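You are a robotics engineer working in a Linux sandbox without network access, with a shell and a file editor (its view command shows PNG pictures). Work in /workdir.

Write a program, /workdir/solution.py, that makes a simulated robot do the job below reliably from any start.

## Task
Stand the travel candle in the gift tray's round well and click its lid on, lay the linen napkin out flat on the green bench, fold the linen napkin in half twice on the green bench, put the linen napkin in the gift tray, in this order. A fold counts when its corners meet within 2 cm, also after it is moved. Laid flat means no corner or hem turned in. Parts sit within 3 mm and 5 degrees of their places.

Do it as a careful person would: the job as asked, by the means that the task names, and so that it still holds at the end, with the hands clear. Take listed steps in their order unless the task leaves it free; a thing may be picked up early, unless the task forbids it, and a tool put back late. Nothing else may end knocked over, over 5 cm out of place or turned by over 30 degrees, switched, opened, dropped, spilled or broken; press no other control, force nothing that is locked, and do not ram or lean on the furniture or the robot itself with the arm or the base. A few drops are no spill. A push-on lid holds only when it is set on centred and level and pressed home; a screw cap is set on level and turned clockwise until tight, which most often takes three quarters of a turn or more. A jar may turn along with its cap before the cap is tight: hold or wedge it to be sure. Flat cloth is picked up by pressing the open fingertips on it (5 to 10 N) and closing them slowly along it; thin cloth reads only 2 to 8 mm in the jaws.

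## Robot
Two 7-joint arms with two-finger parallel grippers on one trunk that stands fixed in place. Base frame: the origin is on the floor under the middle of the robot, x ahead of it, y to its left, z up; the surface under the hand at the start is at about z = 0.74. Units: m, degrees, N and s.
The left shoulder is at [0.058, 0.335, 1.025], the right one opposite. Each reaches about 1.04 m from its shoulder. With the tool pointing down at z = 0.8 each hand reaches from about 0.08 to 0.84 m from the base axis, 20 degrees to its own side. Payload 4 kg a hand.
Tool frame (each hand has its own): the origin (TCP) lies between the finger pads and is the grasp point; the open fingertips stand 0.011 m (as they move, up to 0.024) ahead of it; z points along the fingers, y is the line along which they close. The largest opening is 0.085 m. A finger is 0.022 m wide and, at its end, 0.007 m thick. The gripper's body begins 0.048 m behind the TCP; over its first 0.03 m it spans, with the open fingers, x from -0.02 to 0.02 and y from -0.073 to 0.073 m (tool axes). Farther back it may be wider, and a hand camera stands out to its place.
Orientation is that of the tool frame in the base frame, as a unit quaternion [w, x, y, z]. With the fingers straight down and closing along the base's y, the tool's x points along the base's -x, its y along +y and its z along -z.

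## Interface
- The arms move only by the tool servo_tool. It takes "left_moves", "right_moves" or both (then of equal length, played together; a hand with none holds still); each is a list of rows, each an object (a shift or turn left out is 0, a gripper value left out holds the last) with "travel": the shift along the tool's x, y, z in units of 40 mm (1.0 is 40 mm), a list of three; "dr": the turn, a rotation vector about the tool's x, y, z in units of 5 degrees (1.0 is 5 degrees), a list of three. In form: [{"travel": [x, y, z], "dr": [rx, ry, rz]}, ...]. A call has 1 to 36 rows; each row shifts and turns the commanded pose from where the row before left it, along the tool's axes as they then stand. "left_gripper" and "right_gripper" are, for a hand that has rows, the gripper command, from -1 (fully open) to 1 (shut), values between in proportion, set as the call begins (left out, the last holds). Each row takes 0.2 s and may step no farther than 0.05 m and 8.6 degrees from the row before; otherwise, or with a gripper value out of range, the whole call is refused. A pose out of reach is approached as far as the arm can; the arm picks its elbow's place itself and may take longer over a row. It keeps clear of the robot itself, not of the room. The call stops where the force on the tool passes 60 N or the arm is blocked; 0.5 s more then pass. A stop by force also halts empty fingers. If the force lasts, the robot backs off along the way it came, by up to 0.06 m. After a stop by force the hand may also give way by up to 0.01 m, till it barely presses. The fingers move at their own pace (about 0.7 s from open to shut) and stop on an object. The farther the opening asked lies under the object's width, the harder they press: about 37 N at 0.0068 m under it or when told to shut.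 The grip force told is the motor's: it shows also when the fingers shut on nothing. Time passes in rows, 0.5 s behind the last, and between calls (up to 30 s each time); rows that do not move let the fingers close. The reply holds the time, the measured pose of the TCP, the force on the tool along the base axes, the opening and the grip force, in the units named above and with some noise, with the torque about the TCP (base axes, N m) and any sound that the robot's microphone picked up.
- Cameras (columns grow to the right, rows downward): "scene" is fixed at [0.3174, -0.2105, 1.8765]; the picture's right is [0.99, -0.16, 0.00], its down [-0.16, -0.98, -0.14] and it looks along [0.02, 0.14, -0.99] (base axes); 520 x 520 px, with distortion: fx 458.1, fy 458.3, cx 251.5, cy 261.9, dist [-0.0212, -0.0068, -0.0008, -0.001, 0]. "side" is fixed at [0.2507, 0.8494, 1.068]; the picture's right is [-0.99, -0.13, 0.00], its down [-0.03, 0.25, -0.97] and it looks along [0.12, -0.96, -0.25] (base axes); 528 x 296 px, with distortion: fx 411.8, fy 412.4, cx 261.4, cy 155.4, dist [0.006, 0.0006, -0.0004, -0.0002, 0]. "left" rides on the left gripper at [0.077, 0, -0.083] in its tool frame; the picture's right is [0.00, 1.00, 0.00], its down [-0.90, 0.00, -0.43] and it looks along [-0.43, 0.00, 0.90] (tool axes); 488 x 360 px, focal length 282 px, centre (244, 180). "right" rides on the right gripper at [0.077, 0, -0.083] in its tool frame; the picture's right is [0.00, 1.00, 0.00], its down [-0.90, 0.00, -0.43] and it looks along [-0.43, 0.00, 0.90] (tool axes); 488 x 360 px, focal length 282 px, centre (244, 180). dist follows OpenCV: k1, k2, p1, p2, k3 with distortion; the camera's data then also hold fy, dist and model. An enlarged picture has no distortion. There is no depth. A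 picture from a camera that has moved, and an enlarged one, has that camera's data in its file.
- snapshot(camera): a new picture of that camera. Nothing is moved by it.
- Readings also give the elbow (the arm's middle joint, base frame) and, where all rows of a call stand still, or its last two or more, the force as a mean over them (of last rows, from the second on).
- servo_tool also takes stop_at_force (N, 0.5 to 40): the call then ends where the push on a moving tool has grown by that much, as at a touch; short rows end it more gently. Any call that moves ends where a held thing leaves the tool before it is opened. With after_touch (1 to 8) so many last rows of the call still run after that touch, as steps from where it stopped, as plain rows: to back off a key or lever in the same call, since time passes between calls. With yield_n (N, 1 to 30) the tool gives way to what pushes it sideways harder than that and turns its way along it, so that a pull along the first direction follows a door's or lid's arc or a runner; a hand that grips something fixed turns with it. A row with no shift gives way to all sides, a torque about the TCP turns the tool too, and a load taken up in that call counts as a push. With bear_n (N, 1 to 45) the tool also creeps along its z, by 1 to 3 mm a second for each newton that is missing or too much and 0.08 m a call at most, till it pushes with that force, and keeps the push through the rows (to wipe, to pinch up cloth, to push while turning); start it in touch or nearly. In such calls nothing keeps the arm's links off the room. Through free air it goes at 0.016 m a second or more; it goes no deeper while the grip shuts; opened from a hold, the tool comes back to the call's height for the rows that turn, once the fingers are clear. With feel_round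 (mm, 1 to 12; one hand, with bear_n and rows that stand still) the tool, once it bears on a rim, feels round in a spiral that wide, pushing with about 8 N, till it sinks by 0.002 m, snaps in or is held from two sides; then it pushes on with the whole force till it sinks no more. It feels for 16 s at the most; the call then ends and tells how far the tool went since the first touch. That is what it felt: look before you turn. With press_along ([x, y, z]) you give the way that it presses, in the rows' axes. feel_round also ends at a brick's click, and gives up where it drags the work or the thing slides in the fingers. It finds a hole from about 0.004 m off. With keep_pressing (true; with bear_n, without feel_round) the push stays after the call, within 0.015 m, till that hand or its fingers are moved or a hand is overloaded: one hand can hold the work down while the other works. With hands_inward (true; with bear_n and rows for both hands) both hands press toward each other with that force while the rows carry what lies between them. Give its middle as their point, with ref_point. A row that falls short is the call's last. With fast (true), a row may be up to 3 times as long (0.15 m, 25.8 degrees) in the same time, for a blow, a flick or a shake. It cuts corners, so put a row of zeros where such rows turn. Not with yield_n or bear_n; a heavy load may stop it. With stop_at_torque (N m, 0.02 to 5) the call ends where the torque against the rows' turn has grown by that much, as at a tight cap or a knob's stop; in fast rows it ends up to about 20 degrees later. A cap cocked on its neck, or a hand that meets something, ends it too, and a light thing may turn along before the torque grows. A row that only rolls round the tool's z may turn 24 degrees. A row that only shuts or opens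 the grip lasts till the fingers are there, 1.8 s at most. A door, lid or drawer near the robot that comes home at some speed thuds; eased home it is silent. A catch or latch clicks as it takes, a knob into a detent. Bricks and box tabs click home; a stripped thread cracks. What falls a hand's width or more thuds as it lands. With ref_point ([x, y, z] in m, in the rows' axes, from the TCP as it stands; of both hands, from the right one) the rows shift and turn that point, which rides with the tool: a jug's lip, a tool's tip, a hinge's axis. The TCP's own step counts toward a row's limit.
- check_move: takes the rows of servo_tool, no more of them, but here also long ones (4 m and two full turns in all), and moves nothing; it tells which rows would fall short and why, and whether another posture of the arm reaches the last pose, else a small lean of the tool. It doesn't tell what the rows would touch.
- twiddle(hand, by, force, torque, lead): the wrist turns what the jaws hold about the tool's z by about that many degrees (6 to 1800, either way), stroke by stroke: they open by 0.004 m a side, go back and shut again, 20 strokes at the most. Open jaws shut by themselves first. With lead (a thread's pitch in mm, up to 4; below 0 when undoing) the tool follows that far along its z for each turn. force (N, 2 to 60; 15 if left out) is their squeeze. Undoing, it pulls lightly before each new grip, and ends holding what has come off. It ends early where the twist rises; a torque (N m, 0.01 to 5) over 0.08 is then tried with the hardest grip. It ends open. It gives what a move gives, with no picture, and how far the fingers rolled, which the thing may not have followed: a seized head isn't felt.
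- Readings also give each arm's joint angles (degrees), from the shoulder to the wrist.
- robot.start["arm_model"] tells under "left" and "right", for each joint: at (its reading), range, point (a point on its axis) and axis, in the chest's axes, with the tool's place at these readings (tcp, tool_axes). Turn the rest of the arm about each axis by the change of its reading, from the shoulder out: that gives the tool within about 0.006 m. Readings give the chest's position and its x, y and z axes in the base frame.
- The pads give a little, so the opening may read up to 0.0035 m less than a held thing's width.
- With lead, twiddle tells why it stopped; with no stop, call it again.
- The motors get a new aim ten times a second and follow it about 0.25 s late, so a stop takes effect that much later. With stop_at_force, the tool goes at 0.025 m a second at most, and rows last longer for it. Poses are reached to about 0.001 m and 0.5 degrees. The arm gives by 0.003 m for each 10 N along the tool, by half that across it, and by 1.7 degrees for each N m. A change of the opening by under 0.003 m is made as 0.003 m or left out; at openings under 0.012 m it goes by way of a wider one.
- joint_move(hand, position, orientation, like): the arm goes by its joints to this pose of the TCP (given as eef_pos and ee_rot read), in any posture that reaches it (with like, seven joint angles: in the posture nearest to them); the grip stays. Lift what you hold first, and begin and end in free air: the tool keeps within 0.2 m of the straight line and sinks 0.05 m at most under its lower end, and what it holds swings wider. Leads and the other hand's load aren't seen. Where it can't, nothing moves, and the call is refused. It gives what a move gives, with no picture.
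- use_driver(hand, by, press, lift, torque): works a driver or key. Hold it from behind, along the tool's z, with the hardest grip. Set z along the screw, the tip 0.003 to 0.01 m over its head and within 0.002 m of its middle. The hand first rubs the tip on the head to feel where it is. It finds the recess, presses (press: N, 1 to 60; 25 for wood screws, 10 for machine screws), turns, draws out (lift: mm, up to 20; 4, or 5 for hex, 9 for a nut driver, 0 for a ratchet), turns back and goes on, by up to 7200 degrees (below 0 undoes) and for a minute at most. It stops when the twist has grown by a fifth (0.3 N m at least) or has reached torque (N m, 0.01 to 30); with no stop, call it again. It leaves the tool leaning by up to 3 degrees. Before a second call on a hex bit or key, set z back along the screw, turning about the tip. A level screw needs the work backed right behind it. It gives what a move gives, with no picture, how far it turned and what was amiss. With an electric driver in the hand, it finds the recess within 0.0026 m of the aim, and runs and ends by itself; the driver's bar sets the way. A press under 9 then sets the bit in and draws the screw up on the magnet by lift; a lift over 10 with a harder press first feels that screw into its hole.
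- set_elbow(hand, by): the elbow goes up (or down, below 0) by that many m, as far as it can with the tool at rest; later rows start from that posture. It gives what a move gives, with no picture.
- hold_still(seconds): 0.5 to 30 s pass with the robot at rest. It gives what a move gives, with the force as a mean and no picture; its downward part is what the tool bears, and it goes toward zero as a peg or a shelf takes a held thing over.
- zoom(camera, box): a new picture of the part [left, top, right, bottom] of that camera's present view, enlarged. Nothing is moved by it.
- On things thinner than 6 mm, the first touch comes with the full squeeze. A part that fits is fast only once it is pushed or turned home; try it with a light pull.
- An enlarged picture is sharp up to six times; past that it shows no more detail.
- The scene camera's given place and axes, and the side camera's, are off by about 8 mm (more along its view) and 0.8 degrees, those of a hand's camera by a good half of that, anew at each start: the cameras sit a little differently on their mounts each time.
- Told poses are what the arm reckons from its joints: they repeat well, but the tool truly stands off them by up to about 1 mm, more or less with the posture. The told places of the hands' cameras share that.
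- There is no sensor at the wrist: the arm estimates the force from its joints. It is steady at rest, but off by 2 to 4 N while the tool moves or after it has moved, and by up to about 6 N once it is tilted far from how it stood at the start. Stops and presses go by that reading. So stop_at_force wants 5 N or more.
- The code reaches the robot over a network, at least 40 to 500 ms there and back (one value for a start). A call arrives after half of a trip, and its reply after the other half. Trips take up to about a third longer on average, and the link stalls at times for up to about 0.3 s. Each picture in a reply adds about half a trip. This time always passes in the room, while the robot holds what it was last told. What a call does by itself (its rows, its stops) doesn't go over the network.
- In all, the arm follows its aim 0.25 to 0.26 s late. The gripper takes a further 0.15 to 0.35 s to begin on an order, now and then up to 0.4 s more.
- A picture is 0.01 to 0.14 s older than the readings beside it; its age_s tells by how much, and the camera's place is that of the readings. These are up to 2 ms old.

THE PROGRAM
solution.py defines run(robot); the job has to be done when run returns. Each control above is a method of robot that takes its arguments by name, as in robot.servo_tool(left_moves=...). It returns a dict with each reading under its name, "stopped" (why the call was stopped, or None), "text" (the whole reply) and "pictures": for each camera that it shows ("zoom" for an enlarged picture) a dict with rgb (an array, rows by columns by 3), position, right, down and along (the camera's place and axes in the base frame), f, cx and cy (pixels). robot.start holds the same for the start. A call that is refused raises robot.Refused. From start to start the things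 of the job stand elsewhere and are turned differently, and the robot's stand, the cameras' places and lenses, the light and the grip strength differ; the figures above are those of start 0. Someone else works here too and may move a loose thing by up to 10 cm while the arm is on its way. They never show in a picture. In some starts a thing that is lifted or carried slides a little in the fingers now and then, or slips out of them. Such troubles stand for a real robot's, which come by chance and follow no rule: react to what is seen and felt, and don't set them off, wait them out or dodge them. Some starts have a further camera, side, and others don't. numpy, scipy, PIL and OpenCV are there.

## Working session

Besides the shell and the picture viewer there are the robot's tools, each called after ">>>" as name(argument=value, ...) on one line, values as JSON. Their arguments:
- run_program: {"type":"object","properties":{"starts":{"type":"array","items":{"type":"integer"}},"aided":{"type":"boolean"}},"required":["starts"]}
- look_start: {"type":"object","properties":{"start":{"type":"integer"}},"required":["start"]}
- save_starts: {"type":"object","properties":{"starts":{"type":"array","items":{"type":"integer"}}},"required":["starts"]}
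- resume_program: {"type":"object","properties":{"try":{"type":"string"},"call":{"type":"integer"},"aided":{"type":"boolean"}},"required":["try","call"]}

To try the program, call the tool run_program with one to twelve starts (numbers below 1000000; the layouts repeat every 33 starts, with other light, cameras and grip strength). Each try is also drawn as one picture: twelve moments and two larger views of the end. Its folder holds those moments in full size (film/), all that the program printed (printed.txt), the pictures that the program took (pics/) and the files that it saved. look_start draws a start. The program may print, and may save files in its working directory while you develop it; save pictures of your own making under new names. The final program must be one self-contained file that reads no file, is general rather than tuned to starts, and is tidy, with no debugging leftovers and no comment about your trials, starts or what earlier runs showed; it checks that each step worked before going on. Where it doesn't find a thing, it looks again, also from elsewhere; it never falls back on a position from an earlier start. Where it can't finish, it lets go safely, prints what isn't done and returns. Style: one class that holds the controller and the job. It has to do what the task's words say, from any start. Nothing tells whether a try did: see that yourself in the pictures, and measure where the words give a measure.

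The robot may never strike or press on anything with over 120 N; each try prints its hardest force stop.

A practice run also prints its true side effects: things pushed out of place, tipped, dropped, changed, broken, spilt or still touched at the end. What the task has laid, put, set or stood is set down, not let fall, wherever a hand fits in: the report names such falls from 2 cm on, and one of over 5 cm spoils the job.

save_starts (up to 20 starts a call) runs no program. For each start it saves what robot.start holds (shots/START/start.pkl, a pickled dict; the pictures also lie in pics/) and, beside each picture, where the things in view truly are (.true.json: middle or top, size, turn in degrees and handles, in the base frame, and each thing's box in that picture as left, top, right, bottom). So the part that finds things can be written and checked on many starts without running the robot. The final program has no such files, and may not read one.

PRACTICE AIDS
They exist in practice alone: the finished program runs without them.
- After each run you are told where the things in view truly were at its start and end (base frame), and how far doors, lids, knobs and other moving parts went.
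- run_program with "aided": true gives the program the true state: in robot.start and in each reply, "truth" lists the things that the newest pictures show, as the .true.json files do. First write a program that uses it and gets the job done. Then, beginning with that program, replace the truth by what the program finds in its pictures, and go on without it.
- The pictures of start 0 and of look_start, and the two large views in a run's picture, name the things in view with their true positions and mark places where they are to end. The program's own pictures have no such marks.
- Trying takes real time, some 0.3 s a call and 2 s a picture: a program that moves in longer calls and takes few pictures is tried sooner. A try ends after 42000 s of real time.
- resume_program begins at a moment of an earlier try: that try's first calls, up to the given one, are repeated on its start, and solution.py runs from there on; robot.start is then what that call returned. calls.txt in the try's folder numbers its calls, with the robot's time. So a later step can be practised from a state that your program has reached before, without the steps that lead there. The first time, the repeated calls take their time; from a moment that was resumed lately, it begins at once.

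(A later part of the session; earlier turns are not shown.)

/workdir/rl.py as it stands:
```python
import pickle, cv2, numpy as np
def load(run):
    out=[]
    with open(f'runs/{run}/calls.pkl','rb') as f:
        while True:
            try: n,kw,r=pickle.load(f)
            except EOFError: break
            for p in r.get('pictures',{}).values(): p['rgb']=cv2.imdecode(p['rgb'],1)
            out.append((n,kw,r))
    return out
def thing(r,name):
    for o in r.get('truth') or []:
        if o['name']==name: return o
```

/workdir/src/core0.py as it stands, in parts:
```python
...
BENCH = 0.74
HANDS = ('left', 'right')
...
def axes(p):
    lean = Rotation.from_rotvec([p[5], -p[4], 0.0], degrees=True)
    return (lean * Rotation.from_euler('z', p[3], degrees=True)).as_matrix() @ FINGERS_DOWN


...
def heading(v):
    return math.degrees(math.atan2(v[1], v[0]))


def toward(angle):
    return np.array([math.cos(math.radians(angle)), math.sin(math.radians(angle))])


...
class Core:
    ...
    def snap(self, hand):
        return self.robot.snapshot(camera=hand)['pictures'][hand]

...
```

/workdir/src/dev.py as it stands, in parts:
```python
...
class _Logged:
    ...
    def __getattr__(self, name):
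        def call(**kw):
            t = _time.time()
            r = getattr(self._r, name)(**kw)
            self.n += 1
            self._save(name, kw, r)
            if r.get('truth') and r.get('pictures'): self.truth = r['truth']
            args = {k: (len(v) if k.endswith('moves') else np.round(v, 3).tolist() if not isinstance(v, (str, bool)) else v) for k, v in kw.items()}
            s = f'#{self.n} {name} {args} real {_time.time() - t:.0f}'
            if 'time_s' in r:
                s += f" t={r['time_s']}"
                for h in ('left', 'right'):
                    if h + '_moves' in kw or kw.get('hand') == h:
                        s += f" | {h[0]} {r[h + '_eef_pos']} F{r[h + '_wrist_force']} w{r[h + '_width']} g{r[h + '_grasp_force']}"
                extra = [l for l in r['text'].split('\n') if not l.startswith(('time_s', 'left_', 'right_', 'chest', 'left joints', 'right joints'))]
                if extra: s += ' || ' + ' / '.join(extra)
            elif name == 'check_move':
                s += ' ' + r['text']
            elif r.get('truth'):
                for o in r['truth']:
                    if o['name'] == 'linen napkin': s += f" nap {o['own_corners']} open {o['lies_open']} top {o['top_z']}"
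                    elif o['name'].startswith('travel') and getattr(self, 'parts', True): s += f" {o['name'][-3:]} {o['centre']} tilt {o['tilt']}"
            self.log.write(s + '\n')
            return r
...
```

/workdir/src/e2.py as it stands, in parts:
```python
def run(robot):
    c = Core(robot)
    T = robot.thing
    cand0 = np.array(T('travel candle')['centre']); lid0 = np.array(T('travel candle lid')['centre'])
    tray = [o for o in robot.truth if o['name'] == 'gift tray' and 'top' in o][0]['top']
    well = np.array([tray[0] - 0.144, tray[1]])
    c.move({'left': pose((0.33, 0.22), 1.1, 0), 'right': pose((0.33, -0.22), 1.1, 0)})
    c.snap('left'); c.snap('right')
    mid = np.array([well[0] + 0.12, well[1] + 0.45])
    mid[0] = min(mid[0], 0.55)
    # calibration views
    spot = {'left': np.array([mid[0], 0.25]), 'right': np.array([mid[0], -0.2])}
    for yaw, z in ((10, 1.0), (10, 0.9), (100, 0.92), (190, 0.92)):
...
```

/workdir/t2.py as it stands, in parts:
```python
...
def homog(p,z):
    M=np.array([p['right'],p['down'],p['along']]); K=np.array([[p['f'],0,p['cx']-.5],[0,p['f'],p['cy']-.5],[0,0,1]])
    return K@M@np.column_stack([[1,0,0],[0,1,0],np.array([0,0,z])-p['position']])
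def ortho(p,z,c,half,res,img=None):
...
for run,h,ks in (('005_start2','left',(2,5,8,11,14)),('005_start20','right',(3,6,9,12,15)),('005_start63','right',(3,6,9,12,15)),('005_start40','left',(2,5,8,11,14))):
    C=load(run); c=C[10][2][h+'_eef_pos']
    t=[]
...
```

View /workdir/v/m.png

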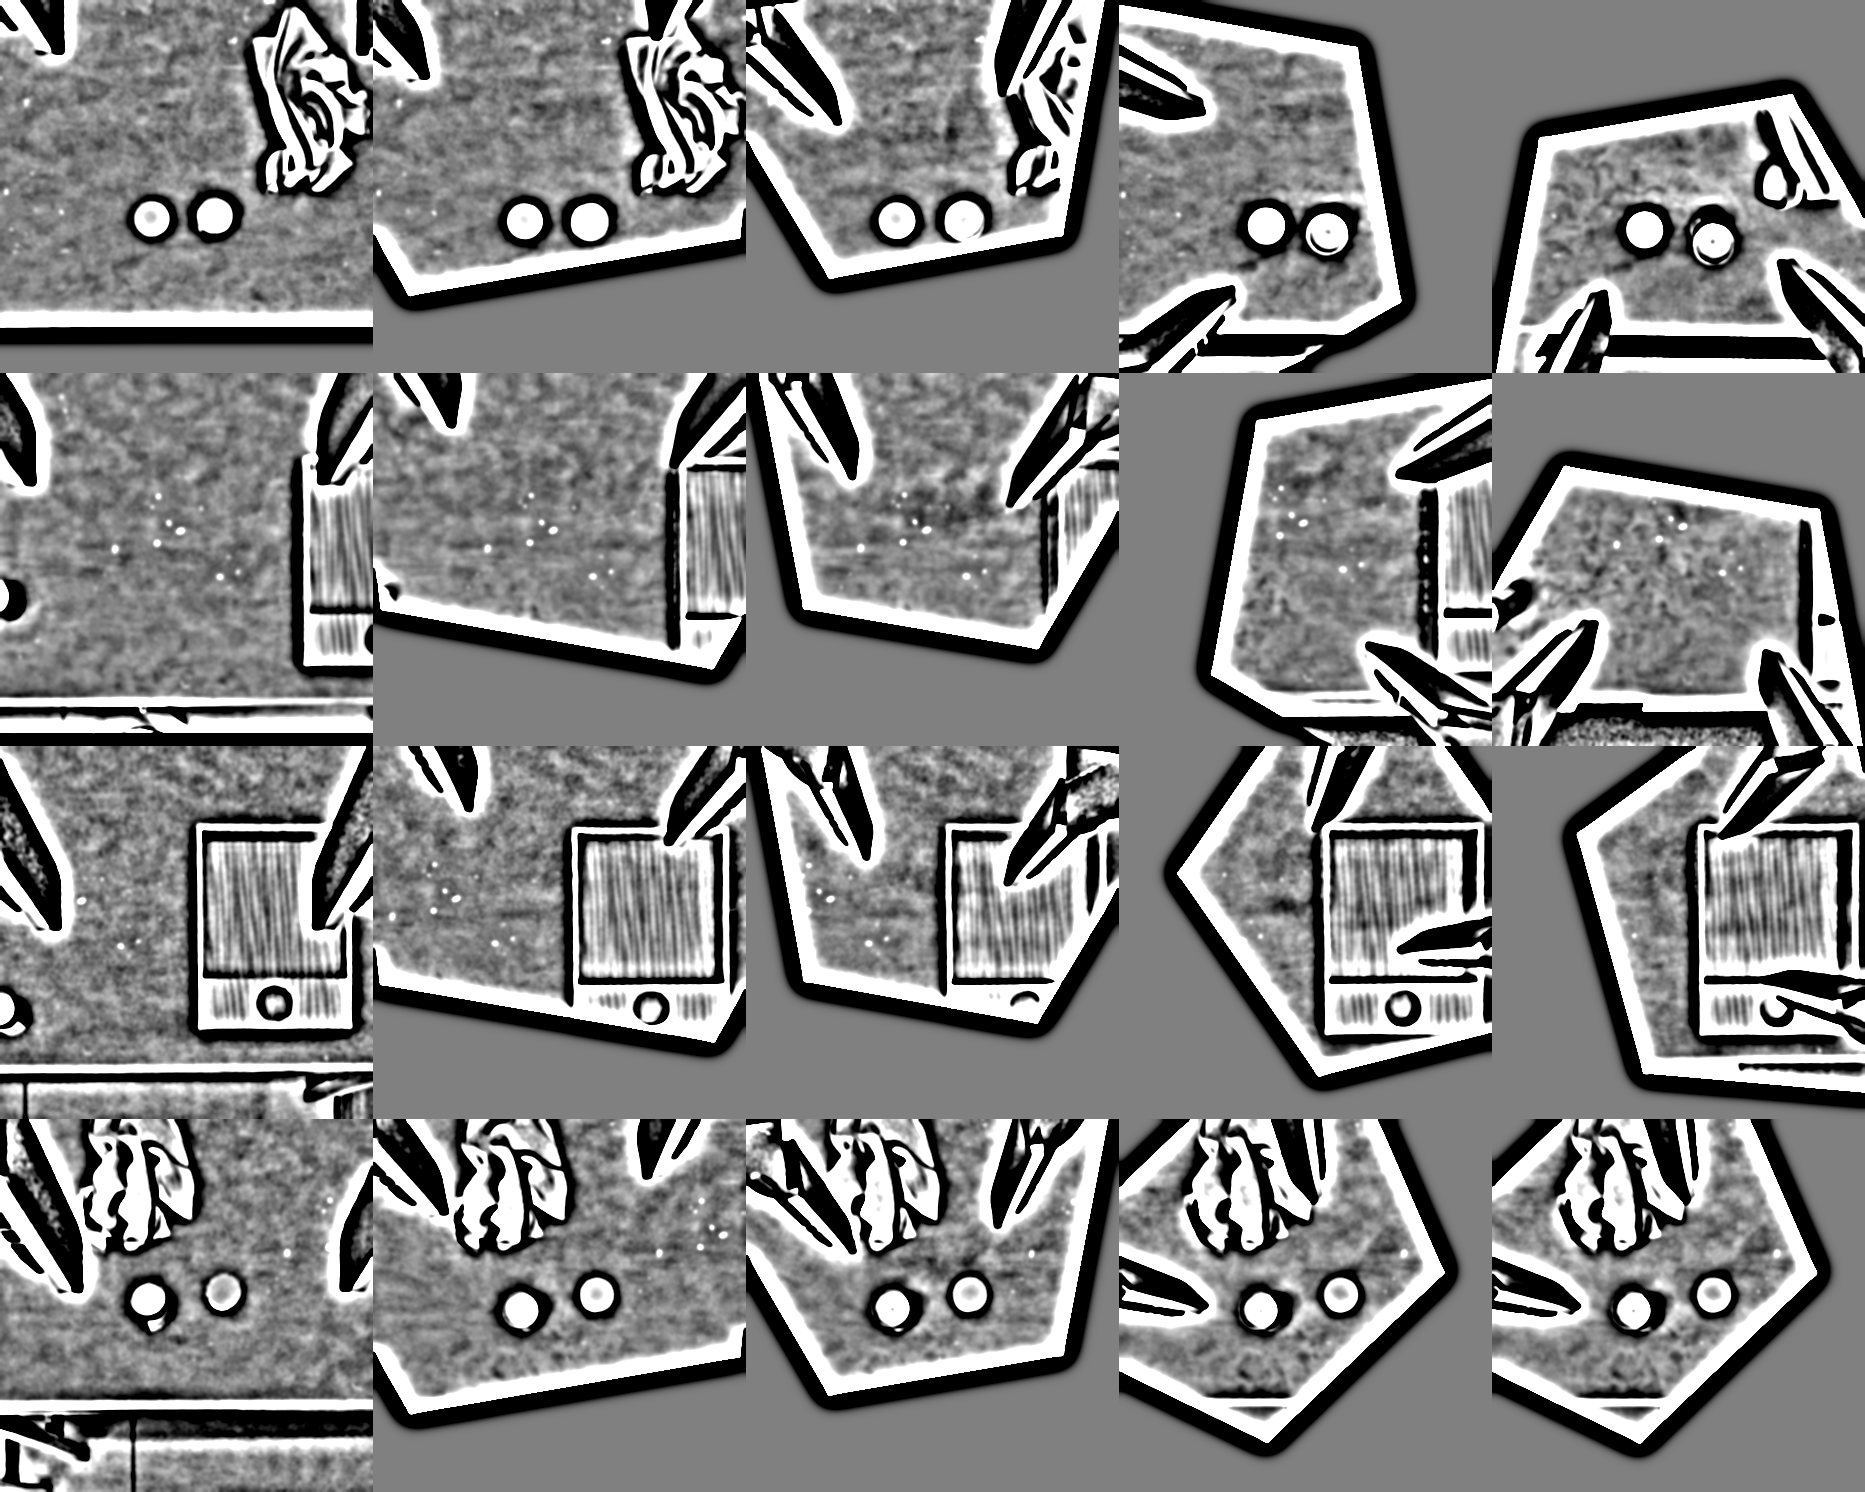

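```bash
cd /workdir; cat > t3.py <<'EOF'
from rl import *
import glob,os
for d in sorted(glob.glob('runs/005*')):
    C=load(os.path.basename(d)); last=None; out=[]
    for i,(n,kw,r) in enumerate(C):
        if 'time_s' in r: last=r
        if n=='snapshot':
            h=kw['camera']
            if last[h+'_grasp_force']>10 and last[h+'_width']>0.03:
                nm='travel candle' if last[h+'_width']<0.051 else 'travel candle lid'
                o=thing(r,nm)
                if o: out.append(f"{h[0]}{nm[-1]}"+str(np.round((np.array(o['centre'])-last[h+'_eef_pos'])*1000).astype(int).tolist()).replace(' ','')+(f"t{o['tilt']}" if o['tilt'] else ''))
    print(d[-7:],' '.join(out))
EOF
python3 t3.py; python3 - <<'EOF'
import sys; sys.path.insert(0,'/workdir')
from rl import *
import os; os.chdir('/workdir')
t=[]
for run in ('005_start1','005_start20','005_start63','005_start49'):
    C=load(run); S=[(kw['camera'],r) for n,kw,r in C if n=='snapshot']
    R=[r['pictures'][h]['rgb'] for h,r in S]
    t.append(np.hstack([cv2.resize(R[k],(366,270))[...,::-1] for k in (13,-6,-5,-2,-1)]))
cv2.imwrite('v/m.png',np.vstack(t))
EOF
```

```text
_start1 le[0,0,-23] le[0,1,-23] le[0,0,-22] re[-1,0,-23] re[0,1,-23] re[0,-1,-22] re[-1,0,-23] re[-1,-1,-23]t1 re[0,0,-23] ld[1,0,-15] ld[1,0,-15]t1 ld[0,-1,-14]t1 rd[1,0,-15] rd[1,0,-14] rd[1,0,-15] rd[1,0,-15] rd[1,0,-14] rd[1,0,-15] rd[-1,0,0]
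start10 le[-1,0,-23] re[1,-1,-21] re[1,-1,-21] re[0,-1,-20]t1 re[0,-1,-21] re[0,-1,-20] re[0,-1,-21] rd[1,0,-15] rd[0,1,-15] rd[0,-1,-15] rd[1,-1,-15] rd[1,-1,-15] rd[0,-1,-15]t1 rd[-2,0,0]
start15 re[1,0,-23] re[0,0,-23] re[0,0,-23] re[0,0,-23] re[0,0,-23] re[1,0,-23] rd[1,0,-15] rd[0,0,-14] rd[0,0,-14] rd[0,0,-15] rd[1,-1,-15] rd[0,0,-15] rd[-1,0,1]
start17 le[0,-1,-22] le[-1,0,-23] le[0,-1,-22] re[0,-1,-22] re[0,0,-23] re[0,-1,-23] re[1,0,-22] re[0,0,-21] re[0,0,-22] ld[0,0,-15] ld[1,1,-15]t1 ld[0,0,-14] rd[0,-1,-15] rd[1,-1,-15] rd[0,0,-9] rd[0,0,-9] rd[0,0,-9] rd[0,0,-9] rd[-1,0,2]t2
_start2 re[1,0,-23] re[1,0,-23] re[1,0,-23] re[1,1,-23] re[1,-1,-23]t1 re[1,0,-23] ld[0,0,-15] ld[1,1,-15] ld[0,0,-14] rd[0,0,-15] rd[-1,1,-15] rd[0,1,-14] rd[0,0,-15] rd[0,0,-15] rd[0,0,-15] rd[-1,0,1]
start20 re[-1,1,-24] re[-1,1,-24] re[-1,0,-23]t1 re[-1,0,-23] re[-1,0,-24] re[0,0,-24] ld[1,0,-15] ld[1,0,-16] ld[1,1,-15] rd[0,0,-15] rd[0,0,-14] rd[-1,-1,-15] rd[0,0,-15] rd[0,0,-15] rd[0,0,-15] rd[-1,0,0]
start21 le[1,0,-22] le[1,0,-22] le[1,0,-29] re[0,-1,-22]
start26 le[-1,-1,-24] le[0,-1,-23]t1 le[-1,0,-23] re[1,0,-22] re[1,0,-21] re[1,0,-21] re[1,0,-22] re[1,1,-21] re[2,0,-22] ld[1,-1,-16] ld[1,0,-15]t1 ld[1,0,-15] rd[0,0,-14] rd[1,0,-14] rd[1,1,-14] rd[0,0,-14] rd[1,1,-14] rd[1,1,-14] rd[-1,0,1]
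start40 le[0,-1,-23] le[1,-2,-23] le[0,-1,-22] re[0,0,-22] re[0,0,-23] re[-1,-1,-22]t1 re[0,0,-22]t1 re[0,0,-22] re[-1,0,-22] ld[0,-1,-15] ld[1,-1,-15] ld[0,-1,-15] rd[0,0,-15] rd[0,-1,-15]t1 rd[0,0,-15] rd[0,0,-16] rd[0,1,-15] rd[0,0,-15] rd[-1,0,-6]
start45 ld[0,0,-16] ld[1,-1,-15] ld[0,0,-15] rd[0,-1,-16] rd[1,-1,-15] rd[-1,1,-15] rd[0,0,-15] rd[0,0,-15] rd[0,0,-16] rd[0,0,4]
start49 le[0,0,-22] le[0,-1,-22] le[0,0,-23] re[0,0,-23] re[0,0,-22] re[1,-1,-22] re[1,1,-23] re[0,0,-22] re[0,0,-23] rd[0,0,-16] rd[0,1,-15]t1 rd[1,0,-16]t1 rd[0,0,-15] rd[1,-1,-16] rd[0,0,-16] rd[-2,0,-2]
start63 re[1,0,-23] re[0,0,-23] re[0,0,-22] re[1,0,-22] re[0,0,-22] re[0,0,-23] rd[1,1,-15] rd[2,0,-15]t1 rd[2,0,-15]t1 rd[1,0,-15] rd[1,0,-15]t1 rd[2,0,-16] rd[0,0,1]
```

View /workdir/v/m.png

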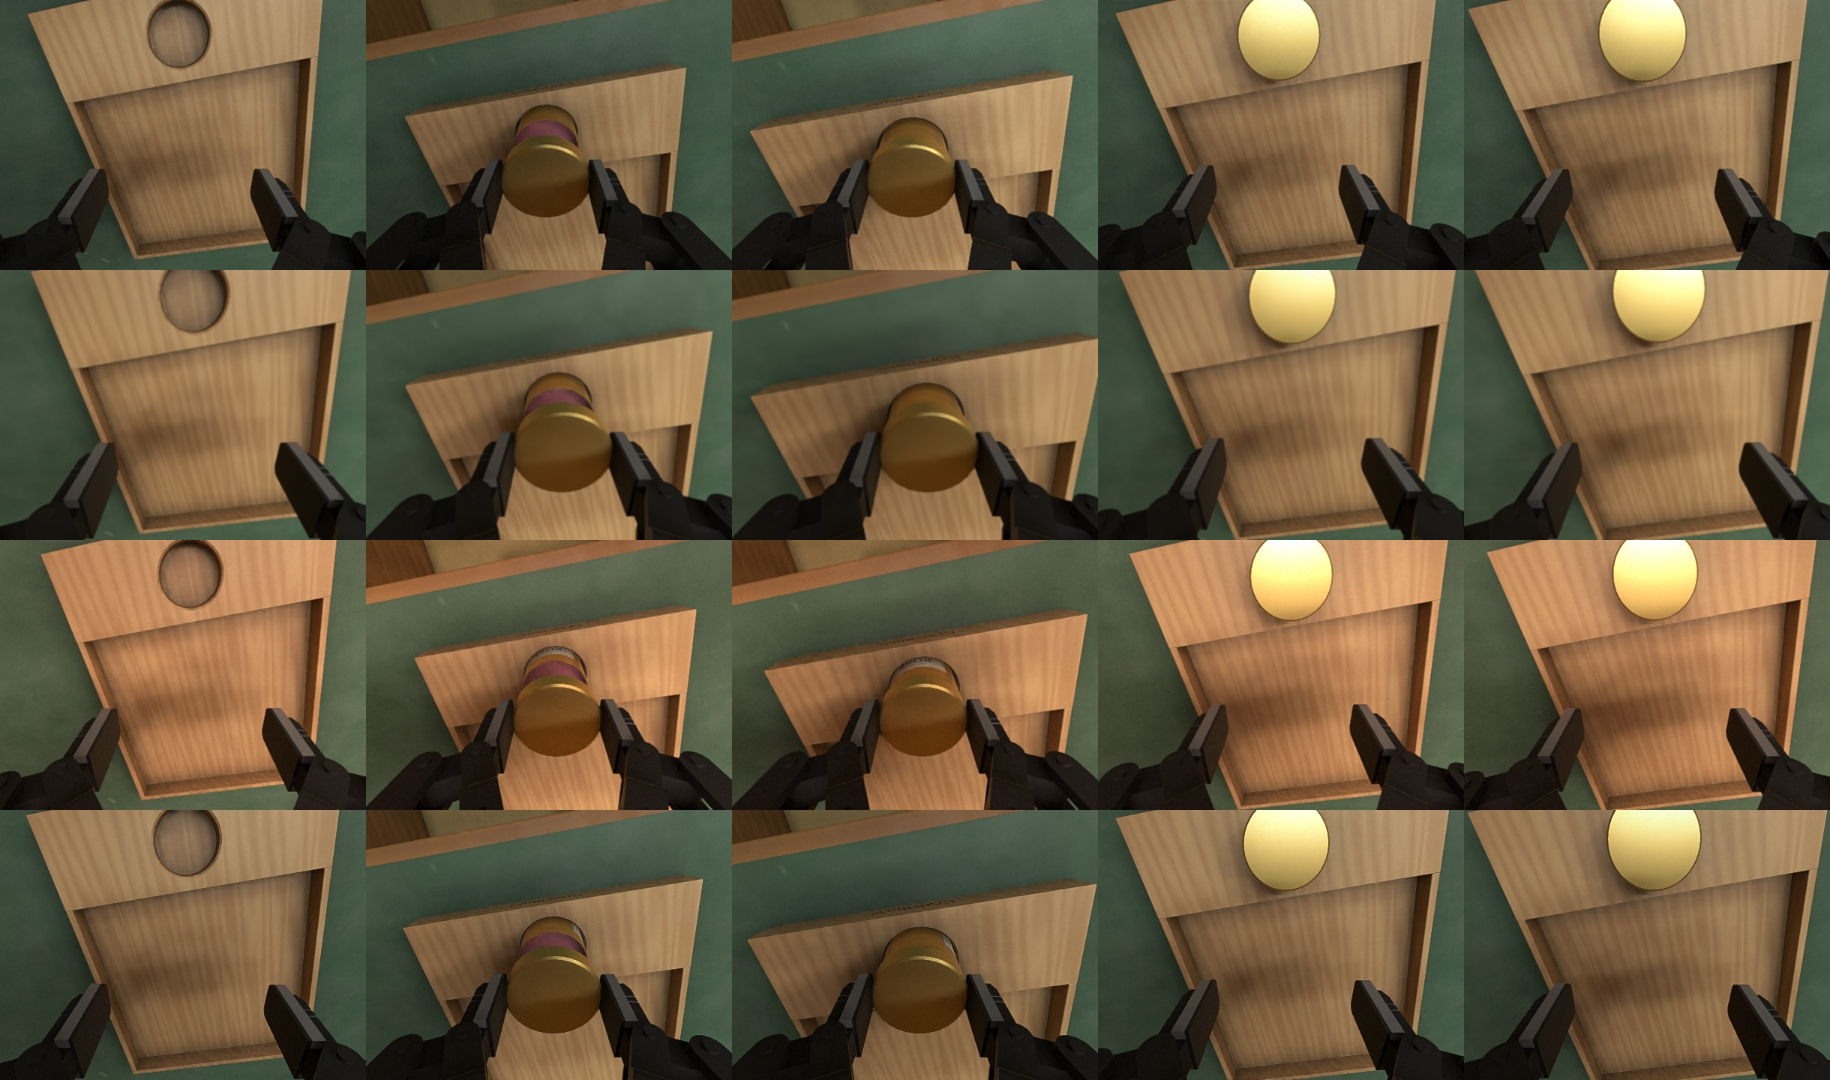

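```bash
cd /workdir; cat > src/see.py <<'EOF'
def project(view, points):
    """Pixel coordinates of base-frame points."""
    d = (np.asarray(points, float) - view['at']) @ view['axes'].T
    return d[..., :2] / np.maximum(d[..., 2:], 1e-6) * view['f'] + view['centre']


def rays(view, pixels):
    """Base-frame directions through pixels."""
    d = (np.asarray(pixels, float) - view['centre']) / view['f']
    return np.concatenate([d, np.ones_like(d[..., :1])], -1) @ view['axes']


def on_plane(view, pixels, z):
    d = rays(view, pixels)
    return view['at'] + d * ((z - view['at'][2]) / d[..., 2:])


def sample(view, image, points):
    """The image's values at base-frame points, zero outside it."""
    uv = project(view, points).astype(np.float32)
    flat = np.resize(uv.reshape(-1, 2), (-(-uv[..., 0].size // 512) * 512, 2)).reshape(-1, 512, 2)
    values = cv2.remap(np.asarray(image, np.float32), flat, None, cv2.INTER_LINEAR)
    return values.reshape(-1, *image.shape[2:])[:uv[..., 0].size].reshape(uv.shape[:-1] + image.shape[2:])


def grid(low, high, cell, z):
    x, y = np.meshgrid(np.arange(low[0], high[0], cell), np.arange(low[1], high[1], cell), indexing='ij')
    return np.stack([x, y, np.full_like(x, z)], -1)


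def blur(image, sigma):
    return cv2.GaussianBlur(np.asarray(image, np.float32), (0, 0), sigma)


def disc(radius):
    return cv2.getStructuringElement(cv2.MORPH_ELLIPSE, (2 * int(radius) + 1,) * 2)


def shrink(mask, radius):
    return cv2.erode(mask.astype(np.uint8), disc(radius)) > 0


def grow(mask, radius):
    return cv2.dilate(mask.astype(np.uint8), disc(radius)) > 0


def remount(view, error):
    """The view with its camera shifted and turned by error, in the camera's own axes."""
    at, told = view['told']
    return dict(view, at=at + error[:3] @ told, axes=Rotation.from_rotvec(error[3:]).as_matrix() @ told)


def make_view(picture, hand, mat=None):
    told = np.array([picture['right'], picture['down'], picture['along']], float)
    rgb = np.asarray(picture['rgb'], np.float32)
    view = {'hand': hand, 'told': (np.array(picture['position'], float), told), 'f': picture['f'],
            'centre': np.array([picture['cx'], picture['cy']]) - 0.5, 'rgb': rgb}
    v, u = (np.indices(rgb.shape[:2]) - view['centre'][::-1, None, None]) / view['f']
    view['clear'] = (v < 0.10) | (np.abs(u) < 0.25)
    soft = np.log(blur(rgb, 0.8) + 4)
    chroma = soft[..., [0, 2]] - soft[..., 1:2]
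    green = view['clear'] & (chroma[..., 0] < -0.1) & (chroma[..., 1] < 0.1) & (soft[..., 1] > 3.5)
    view['mat'] = np.median(soft[green], 0) if mat is None else mat
    view['log'] = soft - view['mat']
    view['warm'] = view['log'][..., 0] - view['log'][..., 1]
    view['blue'] = view['log'][..., 2] - view['log'][..., 1]
    return remount(view, np.zeros(6))


def mat_texture(view, points):
    """The mat's mottling seen from above, and where the view shows it."""
    bare = view['clear'] & (np.abs(view['warm']) < 0.22) & (np.abs(view['blue']) < 0.2) & (view['log'][..., 1] > -0.6)
    bare &= rays(view, np.indices(bare.shape)[::-1].transpose(1, 2, 0))[..., 2] < -0.55
    seen = shrink(grow(sample(view, bare, points) > 0.5, 3), 8)
    grey = sample(view, view['log'].mean(2), points) * seen
    band = blur(grey, 1.0) / (blur(seen, 1.0) + 1e-3) - blur(grey, 5) / (blur(seen, 5) + 1e-3)
    return (np.clip(band, -0.06, 0.06) * seen).astype(np.float32), seen


def mat_matches(views, points, reach, half=20):
    """Pixel pairs that show the same patch of the mat in two views."""
    maps = [mat_texture(v, points) for v in views]
    cell, found = points[1, 0, 0] - points[0, 0, 0], []
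    for a, b in itertools.combinations(range(len(views)), 2):
        both = cv2.blur((maps[a][1] & maps[b][1]).astype(np.float32), (2 * half + 1,) * 2)
        wide, here, there = half + reach, [], []
        for i, j in itertools.product(range(wide, both.shape[0] - wide, half), range(wide, both.shape[1] - wide, half)):
            if both[i, j] < 0.85:
                continue
            score = cv2.matchTemplate(maps[b][0][i - wide:i + wide + 1, j - wide:j + wide + 1],
                                      maps[a][0][i - half:i + half + 1, j - half:j + half + 1], cv2.TM_CCOEFF_NORMED)
            p, q = np.unravel_index(score.argmax(), score.shape)
            if score[p, q] > 0.5 and 0 < min(p, q) and max(p, q) < 2 * reach:
                shift = [k - reach + (lo - hi) / (2 * (lo + hi) - 4 * score[p, q] - 1e-9)
                         for k, lo, hi in ((p, score[p - 1, q], score[p + 1, q]), (q, score[p, q - 1], score[p, q + 1]))]
                here.append(points[i, j])
                there.append(points[i, j] + [shift[0] * cell, shift[1] * cell, 0])
        if here:
            found.append((a, b, project(views[a], here), project(views[b], there)))
    return found


def mount_errors(views):
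    """How each hand's camera sits off its told place, from overlapping views of the mat."""
    spots = np.array([v['at'][:2] for v in views])
    points = grid(spots.min(0) - 0.25, spots.max(0) + 0.25, 0.0015, BENCH)
    spread, errors = np.tile([0.004] * 3 + [0.008] * 3, 2), np.zeros(12)

    def mounted(e):
        return [remount(v, e.reshape(2, 6)[HANDS.index(v['hand'])]) for v in views]

    def misfit(e, matches):
        m = mounted(e * spread)
        gaps = [(on_plane(m[a], p, BENCH) - on_plane(m[b], q, BENCH))[:, :2].ravel() / 0.0006 for a, b, p, q in matches]
        return np.concatenate(gaps + [e])

    for reach in (14, 4):
        matches = mat_matches(mounted(errors * spread), points, reach)
        for scale in (8, 1):
            errors = least_squares(misfit, errors, args=(matches,), loss='cauchy', f_scale=scale).x
    gaps = misfit(errors, matches)[:-12]
    return dict(zip(HANDS, (errors * spread).reshape(2, 6))), int((np.abs(gaps) < 2).sum()) // 2, np.median(np.abs(gaps)) * 0.6
EOF
cat > t4.py <<'EOF'
import itertools,time,pickle
from scipy.optimize import least_squares
exec(open('src/core0.py').read()); exec(open('src/see.py').read())
from rl import *
import glob,os
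np.set_printoptions(precision=1,suppress=True,linewidth=200)
E={}
for d in sorted(glob.glob('runs/005*')):
    C=load(os.path.basename(d))
    V=[make_view(r['pictures'][kw['camera']],kw['camera']) for n,kw,r in C[:22] if n=='snapshot']
    t=time.time(); e,n,med=mount_errors(V[:10]); t=time.time()-t
    e2,n2,med2=mount_errors([V[k] for k in (0,1,4,5,6,7)]) 
    E[os.path.basename(d)]=e
    print(d[-7:],n,round(med,2),round(t,1),*[np.r_[e[h][:3]*1000,np.degrees(e[h][3:])] for h in HANDS],'| diff',n2,*[np.r_[(e2[h]-e[h])[:3]*1000,np.degrees((e2[h]-e[h])[3:])] for h in HANDS], np.exp(V[0]['mat']).round(), np.exp(V[1]['mat']).round())
pickle.dump(E,open('cal005.pkl','wb'))
EOF
python3 t4.py
```

```text
_start1 276 0.49 2.8 [ 4.5 -1.2 -7.   0.2 -0.5  0.2] [ 1.4  1.5 -5.7  0.1 -0.2 -0. ] | diff 60 [ 0.2 -2.2  3.3  0.2 -0.   0.1] [ 0.3  0.3  0.7 -0.   0.1  0.2] [82. 97. 75.] [71. 91. 73.]
start10 482 0.34 2.9 [-0.3 -4.2 -0.7 -0.  -0.1 -0.1] [ 1.1 -2.4  2.3 -0.1 -0.1 -0.1] | diff 128 [ 0.9 -0.1  0.7  0.   0.1  0.1] [ 0.1  0.3 -0.5 -0.   0.  -0. ] [77. 98. 79.] [72. 82. 62.]
start15 553 0.39 2.9 [ 2.7 -0.3 -2.7 -0.3  0.1 -0.8] [ 3.8 -2.8 -5.2 -0.3  0.3  0.2] | diff 166 [-0.2  0.2  0.3 -0.  -0.  -0. ] [ 0.1  0.1 -0.2 -0.   0.  -0.2] [ 90. 110.  87.] [82. 97. 75.]
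start17 239 0.37 2.0 [ 5.  -0.8 -0.5  0.6  0.4 -0.2] [ 3.  -8.2 -0.6 -0.2  0.1  0.2] | diff 52 [ 0.5 -0.1 -0.3 -0.   0.   0. ] [ 0.3  0.1  1.1  0.  -0.  -0.1] [79. 99. 77.] [67. 88. 73.]
_start2 677 0.34 2.0 [ 1.1 -3.4  6.5 -0.1  0.2  0.1] [-2.7 -2.6 -3.1  0.2  0.1  0. ] | diff 230 [-0.2 -0.  -0.5  0.  -0.  -0. ] [-0.2  0.1  0.3 -0.  -0.   0. ] [82. 99. 79.] [75. 92. 74.]
start20 788 0.32 2.0 [-1.1  2.3 -7.2  0.2 -0.2 -0.5] [-6.4  2.   5.7  0.1  0.1 -0.1] | diff 241 [-0.1  0.3 -1.1 -0.1 -0.1  0. ] [-0.3  0.1 -0.4 -0.  -0.  -0. ] [ 86. 111.  90.] [ 84. 104.  82.]
start21 514 0.37 1.9 [ 4.4 -2.6  4.5 -0.3 -0.1  0.1] [-4.9 -0.8  5.3 -0.2  0.  -0.3] | diff 141 [ 0.3 -0.   0.4 -0.   0.   0. ] [-0.2 -0.4  0.8  0.  -0.  -0.1] [ 81. 101.  82.] [74. 92. 75.]
start26 402 0.3 2.0 [-1.2 -2.   1.5 -0.1  0.5  0.2] [ 1.9 -4.9  4.8  0.1 -0.   0.2] | diff 105 [-0.5  0.   0.3 -0.  -0.1 -0.2] [ 4.9  0.2 -2.7 -0.2  0.5 -0.2] [67. 82. 65.] [68. 86. 66.]
start40 326 0.32 1.8 [ 1.7  1.3 -5.5 -0.4 -0.  -0.1] [-2.2  0.5 -5.  -0.2 -0.1  0.1] | diff 77 [-0.3  0.2 -1.  -0.   0.   0. ] [ 1.   0.2 -1.6 -0.   0.3  0. ] [78. 95. 73.] [69. 83. 64.]
start45 413 0.3 2.5 [ 1.1  1.8 -0.7 -0.5 -0.1 -0.4] [ 0.6  1.4  5.7 -0.2  0.2 -0.3] | diff 133 [ 0.3  0.1 -0.3 -0.   0.   0. ] [-0.3  0.2  0.8 -0.  -0.   0. ] [75. 97. 78.] [65. 77. 61.]
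start49 583 0.33 3.4 [3.  0.5 5.3 0.  0.2 0.2] [-3.2  1.8  1.5 -0.3 -0.3  0.5] | diff 123 [-0.3  0.4 -0.3 -0.  -0.  -0.1] [-0.7 -0.2  2.4  0.  -0.1 -0.2] [ 83. 102.  79.] [71. 90. 71.]
start63 489 0.29 2.8 [-3.5 -3.1 -7.5 -0.  -0.1 -0.5] [-3.7  1.5 -6.   0.1  0.4 -0.3] | diff 108 [ 0.5 -0.3  0.4  0.   0.   0. ] [ 0.1 -0.2  0.1  0.   0.   0. ] [77. 95. 75.] [ 95. 107.  81.]
```

```bash
cd /workdir; cat > t5.py <<'EOF'
import itertools,time,pickle
from scipy.optimize import least_squares
exec(open('src/core0.py').read()); exec(open('src/see.py').read())
from rl import *
import glob,os
np.set_printoptions(precision=2,suppress=True,linewidth=200)
E=pickle.load(open('cal005.pkl','rb'))
tiles={'travel candle':[], 'travel candle lid':[], 'well':[]}
for run in list(E)[::2]:
    C=load(run); mats={}
    tray=[o for o in C[0][2]['truth'] if o['name']=='gift tray' and 'top' in o][0]['top']
    got={k:[] for k in tiles}
    for i,(n,kw,r) in enumerate(C):
        if n!='snapshot': continue
        h=kw['camera']; v=remount(make_view(r['pictures'][h],h,mats.get(h)),E[run][h]); mats.setdefault(h,v['mat'])
        for nm in tiles:
            if nm=='well':
                if i>60: continue
                c=np.array([tray[0]-0.1435,tray[1],0.764])
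            else:
                o=thing(r,nm)
                if not o: continue
                c=np.array(o['centre'])+[0,0,o['size'][2]/2]
            uv=project(v,c)
            if np.linalg.norm(c-v['at'])>0.3 or not(20<uv[0]<468 and 20<uv[1]<300): continue
            a=toward(heading(c-v['at'])); b=np.array([-a[1],a[0]])
            g=grid((-.04,-.04),(.04,.04),0.0005,0)
            P=c+g[...,:1]*np.r_[a,0]+g[...,1:2]*np.r_[b,0]
            im=sample(v,v['rgb'],P).astype(np.uint8)[...,::-1].copy()
            R={'travel candle':.0245,'travel candle lid':.027,'well':.027}[nm]
            for t in range(0,360,20): cv2.circle(im,tuple(int(round(x)) for x in 80+toward(t)*R/0.0005),0,(255,255,0),1)
            cv2.circle(im,(80,80),0,(255,0,0),2)
            cv2.putText(im,f"{np.degrees(np.arctan2(np.linalg.norm((c-v['at'])[:2]),(v['at']-c)[2])):.0f} z{c[2]:.3f}",(2,10),0,0.35,(255,255,255))
            got[nm].append(im)
    for nm in tiles:
        L=got[nm]; idx=np.linspace(0,len(L)-1,{'travel candle':5,'travel candle lid':5,'well':2}[nm]).astype(int)
        tiles[nm].append(np.hstack([L[k] for k in idx]))
cv2.imwrite('v/m.png',np.hstack([np.vstack(t) for t in tiles.values()]))
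EOF
python3 t5.py
```

```text
(no output)
```

View /workdir/v/m.png

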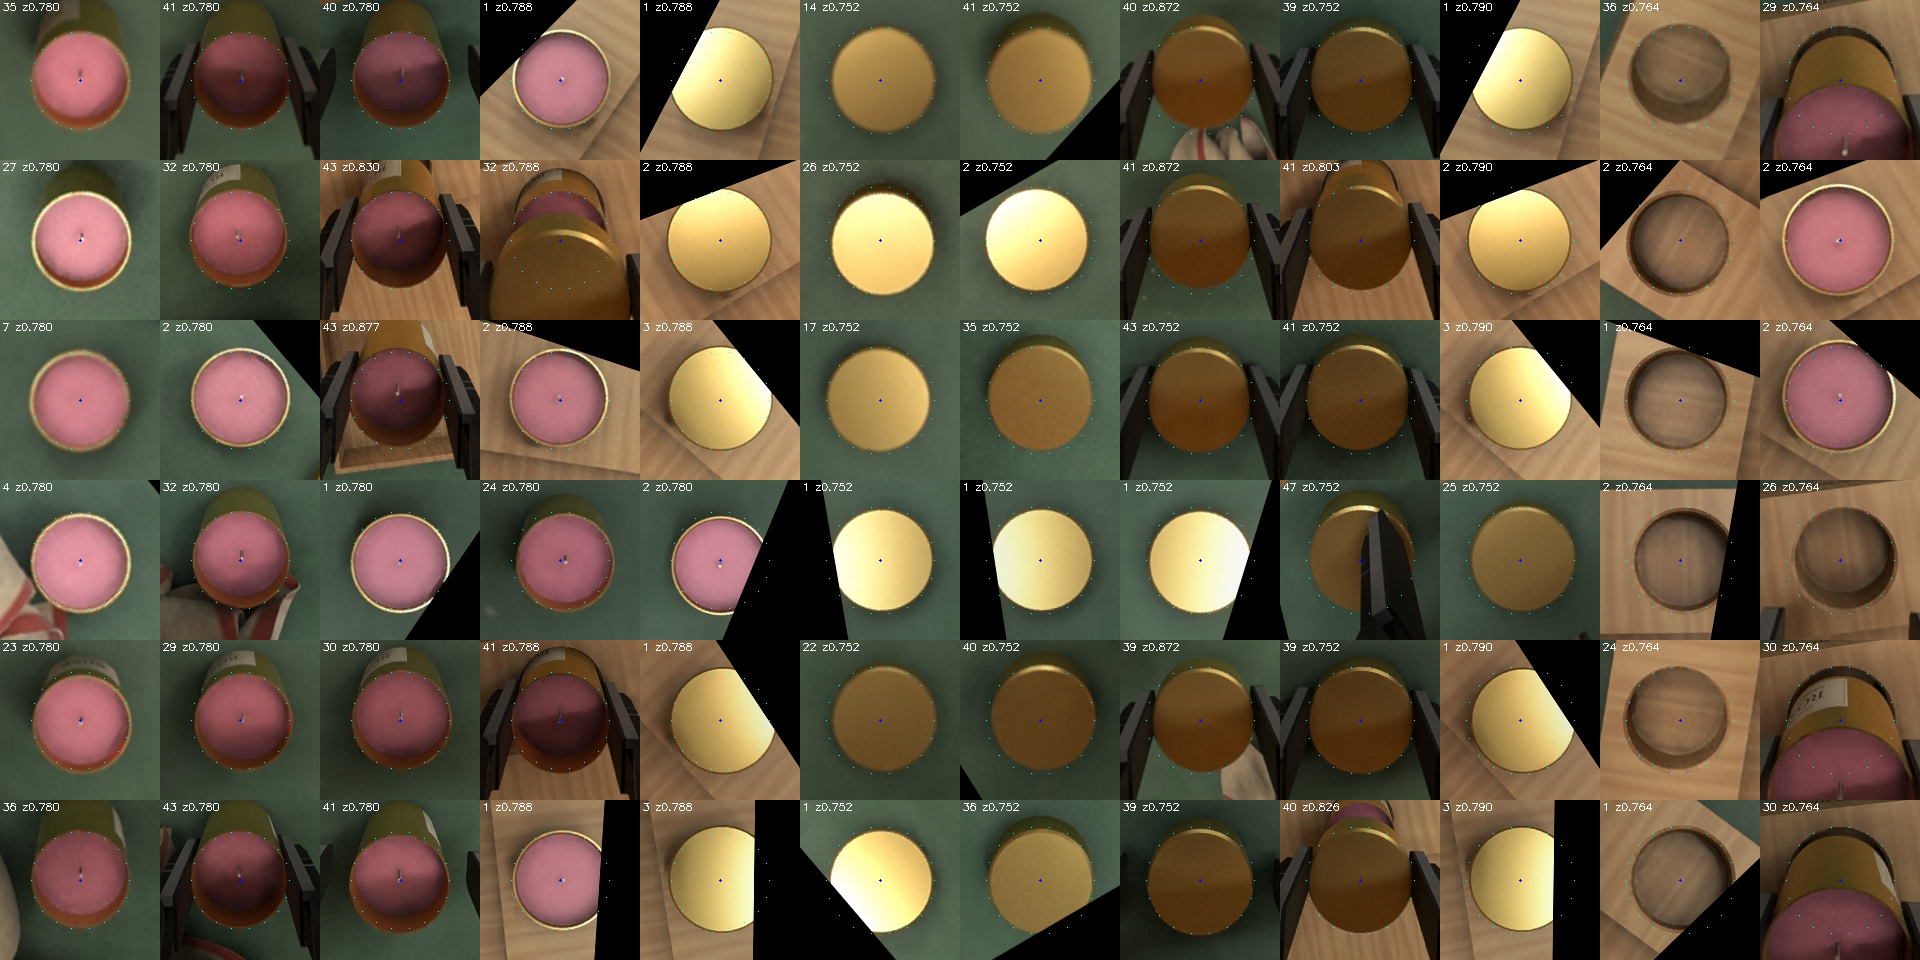

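```bash
cd /workdir; cat > src/round.py <<'EOF'
def outline_score(view, kind, centres, gap):
    """How well the edge of a round thing shows, were the middle of its top at each of the centres."""
    radius, far_drop = ROUND[kind]['radius'], ROUND[kind]['far_drop']
    angles = np.linspace(0, 2 * np.pi, 48, endpoint=False)
    out = np.column_stack([np.cos(angles), np.sin(angles), np.zeros(48)])
    middle = centres.reshape(-1, 3).mean(0)
    far = out @ (middle + radius * out - view['at']).T
    edge = radius * out - np.outer(np.diag(far) > 0, [0, 0, far_drop])
    image = view['blue'][..., None] if kind == 'candle' else view['log']
    image = np.dstack([image, np.ones(image.shape[:2])])
    inner, outer = (sample(view, image, centres[..., None, :] + edge + s * gap * out) for s in (-1, 1))
    step = (inner - outer)[..., :-1]
    step = {'candle': step[..., 0], 'well': -step.mean(-1), 'lid': np.linalg.norm(step, axis=-1)}[kind]
    return (np.tanh(step / ROUND[kind]['contrast']) * (inner[..., -1] * outer[..., -1] > 0.99)).mean(-1)


def fit_round(view, kind, guess, reach, ways=((1, 0, 0), (0, 1, 0))):
    """The middle of a round thing's top, sought along two ways from the guess, and how well it shows."""
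    centre = np.array(guess, float)
    for span, cell, gap in ((reach, 0.001, 0.0016), (0.0016, 0.0002, 0.0008)):
        steps = grid((-span, -span), (span + 1e-6, span + 1e-6), cell, 0)[..., :2]
        centres = centre + steps @ np.asarray(ways, float)
        score = outline_score(view, kind, centres, gap)
        centre = centres[np.unravel_index(score.argmax(), score.shape)]
    return centre, float(outline_score(view, kind, centre, 0.0016))
EOF
cat > t6.py <<'EOF'
import itertools,time,pickle
from scipy.optimize import least_squares
exec(open('src/core0.py').read()); exec(open('src/see.py').read()); exec(open('src/round.py').read())
from rl import *
np.set_printoptions(precision=2,suppress=True,linewidth=200)
ROUND={'candle':dict(radius=.023,far_drop=.005,contrast=.4),'lid':dict(radius=.0257,far_drop=0,contrast=.4),'well':dict(radius=.0265,far_drop=0,contrast=.25)}
E=pickle.load(open('cal005.pkl','rb'))
S={k:[] for k in ROUND}
for run in list(E):
    C=load(run); mats={}
    tray=[o for o in C[0][2]['truth'] if o['name']=='gift tray' and 'top' in o][0]['top']
    for i,(n,kw,r) in enumerate(C):
        if 'time_s' in r: last=r
        if n!='snapshot': continue
        h=kw['camera']; v=remount(make_view(r['pictures'][h],h,mats.get(h)),E[run][h]); mats.setdefault(h,v['mat'])
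        held=last[h+'_grasp_force']>10 and last[h+'_width']>.03
        for kind,nm in (('candle','travel candle'),('lid','travel candle lid'),('well',None)):
            if kind=='well':
                if i>22: continue
                c=np.array([tray[0]-0.1435,tray[1],0.764])
            else:
                o=thing(r,nm)
                if not o: continue
                c=np.array(o['centre'])+[0,0,o['size'][2]/2]
            uv=project(v,c)
            if np.linalg.norm(c-v['at'])>0.3 or not(20<uv[0]<468 and 20<uv[1]<260) or (uv[1]>180 and abs(uv[0]-244)>60): continue
            inhand=held and np.linalg.norm(c-last[h+'_eef_pos'])<0.025
            if kind=='candle' and ((thing(r,'travel candle lid') and np.linalg.norm(thing(r,'travel candle lid')['centre']-c)<0.06)): continue
            S[kind].append(({k:v[k] if k not in('blue','log') else v[k].astype(np.float16) for k in ('at','axes','f','centre','blue','log')},c,inhand,last[h+'_ee_rot'],run,i))
def ev(kind):
    out=[]
    for v,c,inhand,q,run,i in S[kind]:
        X=Rotation.from_quat([q[1],q[2],q[3],q[0]]).as_matrix()[:,0]
        if inhand: p,s=fit_round(v,kind,c,0.009,(X,(0,0,1)))
        else: p,s=fit_round(v,kind,c,0.009)
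        out.append([(p-c)@X*1000,(p-c)@np.cross(X,[0,0,1])*1000,(p-c)[2]*1000,s,inhand])
    return np.array(out)
for kind,P in (('candle',[(.0225,.005),(.023,.004),(.023,.005),(.023,.006),(.0235,.005)]),('lid',[(.025,0),(.0255,0),(.026,0),(.0265,0)]),('well',[(.026,0),(.0265,0),(.027,0),(.0275,0)])):
    for r,d in P:
        ROUND[kind].update(radius=r,far_drop=d); o=ev(kind); m=o[:,4]>0
        print(kind,r,d,(~m).sum(),'mean',o[~m,:4].mean(0),'sd',o[~m,:4].std(0),'min',o[~m,3].min().round(2),*(('| hand',m.sum(),o[m,:4].mean(0),o[m,:4].std(0),np.abs(o[m,:3]).max(0)) if m.any() else ()))
EOF
time python3 t6.py
```

```text
candle 0.0225 0.005 119 mean [0.22 0.49 0.   0.69] sd [1.01 0.99 0.   0.12] min 0.4 | hand 29 [ 2.61 -0.    1.75  0.88] [1.33 0.   1.48 0.06] [4.8  0.   4.41]
candle 0.023 0.004 119 mean [0.5  0.34 0.   0.72] sd [0.94 0.96 0.   0.12] min 0.4 | hand 29 [ 0.14 -0.   -1.92  0.88] [1.25 0.   1.5  0.06] [2.6 0.  4.4]
candle 0.023 0.005 119 mean [0.33 0.4  0.   0.72] sd [0.91 0.96 0.   0.12] min 0.4 | hand 29 [ 0.91  0.   -0.32  0.88] [1.3  0.   1.46 0.06] [3.   0.   2.81]
candle 0.023 0.006 119 mean [0.15 0.44 0.   0.71] sd [0.88 0.98 0.   0.12] min 0.4 | hand 29 [1.66 0.   1.31 0.87] [1.42 0.   1.44 0.06] [4.   0.   3.81]
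candle 0.0235 0.005 119 mean [0.4  0.31 0.   0.72] sd [0.83 0.95 0.   0.12] min 0.4 | hand 29 [-0.88 -0.   -2.47  0.88] [1.31 0.   1.47 0.06] [3.8  0.   4.62]
lid 0.025 0 149 mean [0.05 0.33 0.   0.88] sd [0.75 0.92 0.   0.1 ] min 0.59 | hand 63 [ 3.64 -0.    3.19  0.94] [1.39 0.   1.42 0.04] [6.6  0.   6.19]
lid 0.0255 0 149 mean [0.13 0.38 0.   0.9 ] sd [0.87 0.89 0.   0.12] min 0.58 | hand 63 [2.19 0.   1.35 0.94] [1.69 0.   1.7  0.04] [9.42 0.   8.22]
lid 0.026 0 149 mean [0.23 0.38 0.   0.88] sd [0.77 0.89 0.   0.14] min 0.54 | hand 63 [ 1.11 -0.   -0.13  0.94] [2.43 0.   2.17 0.04] [10.17  0.    6.96]
lid 0.0265 0 149 mean [0.26 0.3  0.   0.87] sd [0.84 0.9  0.   0.15] min 0.45 | hand 63 [ 0.13  0.   -1.47  0.94] [2.85 0.   2.61 0.04] [8.8  0.   6.82]
well 0.026 0 28 mean [1.53 0.23 0.   0.81] sd [0.96 1.65 0.   0.11] min 0.51
well 0.0265 0 28 mean [1.77 0.17 0.   0.78] sd [1.02 1.5  0.   0.11] min 0.47
well 0.027 0 28 mean [2.1  0.35 0.   0.65] sd [1.33 1.57 0.   0.08] min 0.4
well 0.0275 0 28 mean [2.54 0.58 0.   0.54] sd [1.46 1.78 0.   0.05] min 0.36
real	0m36.194s
user	0m35.322s
sys	0m1.024s
```

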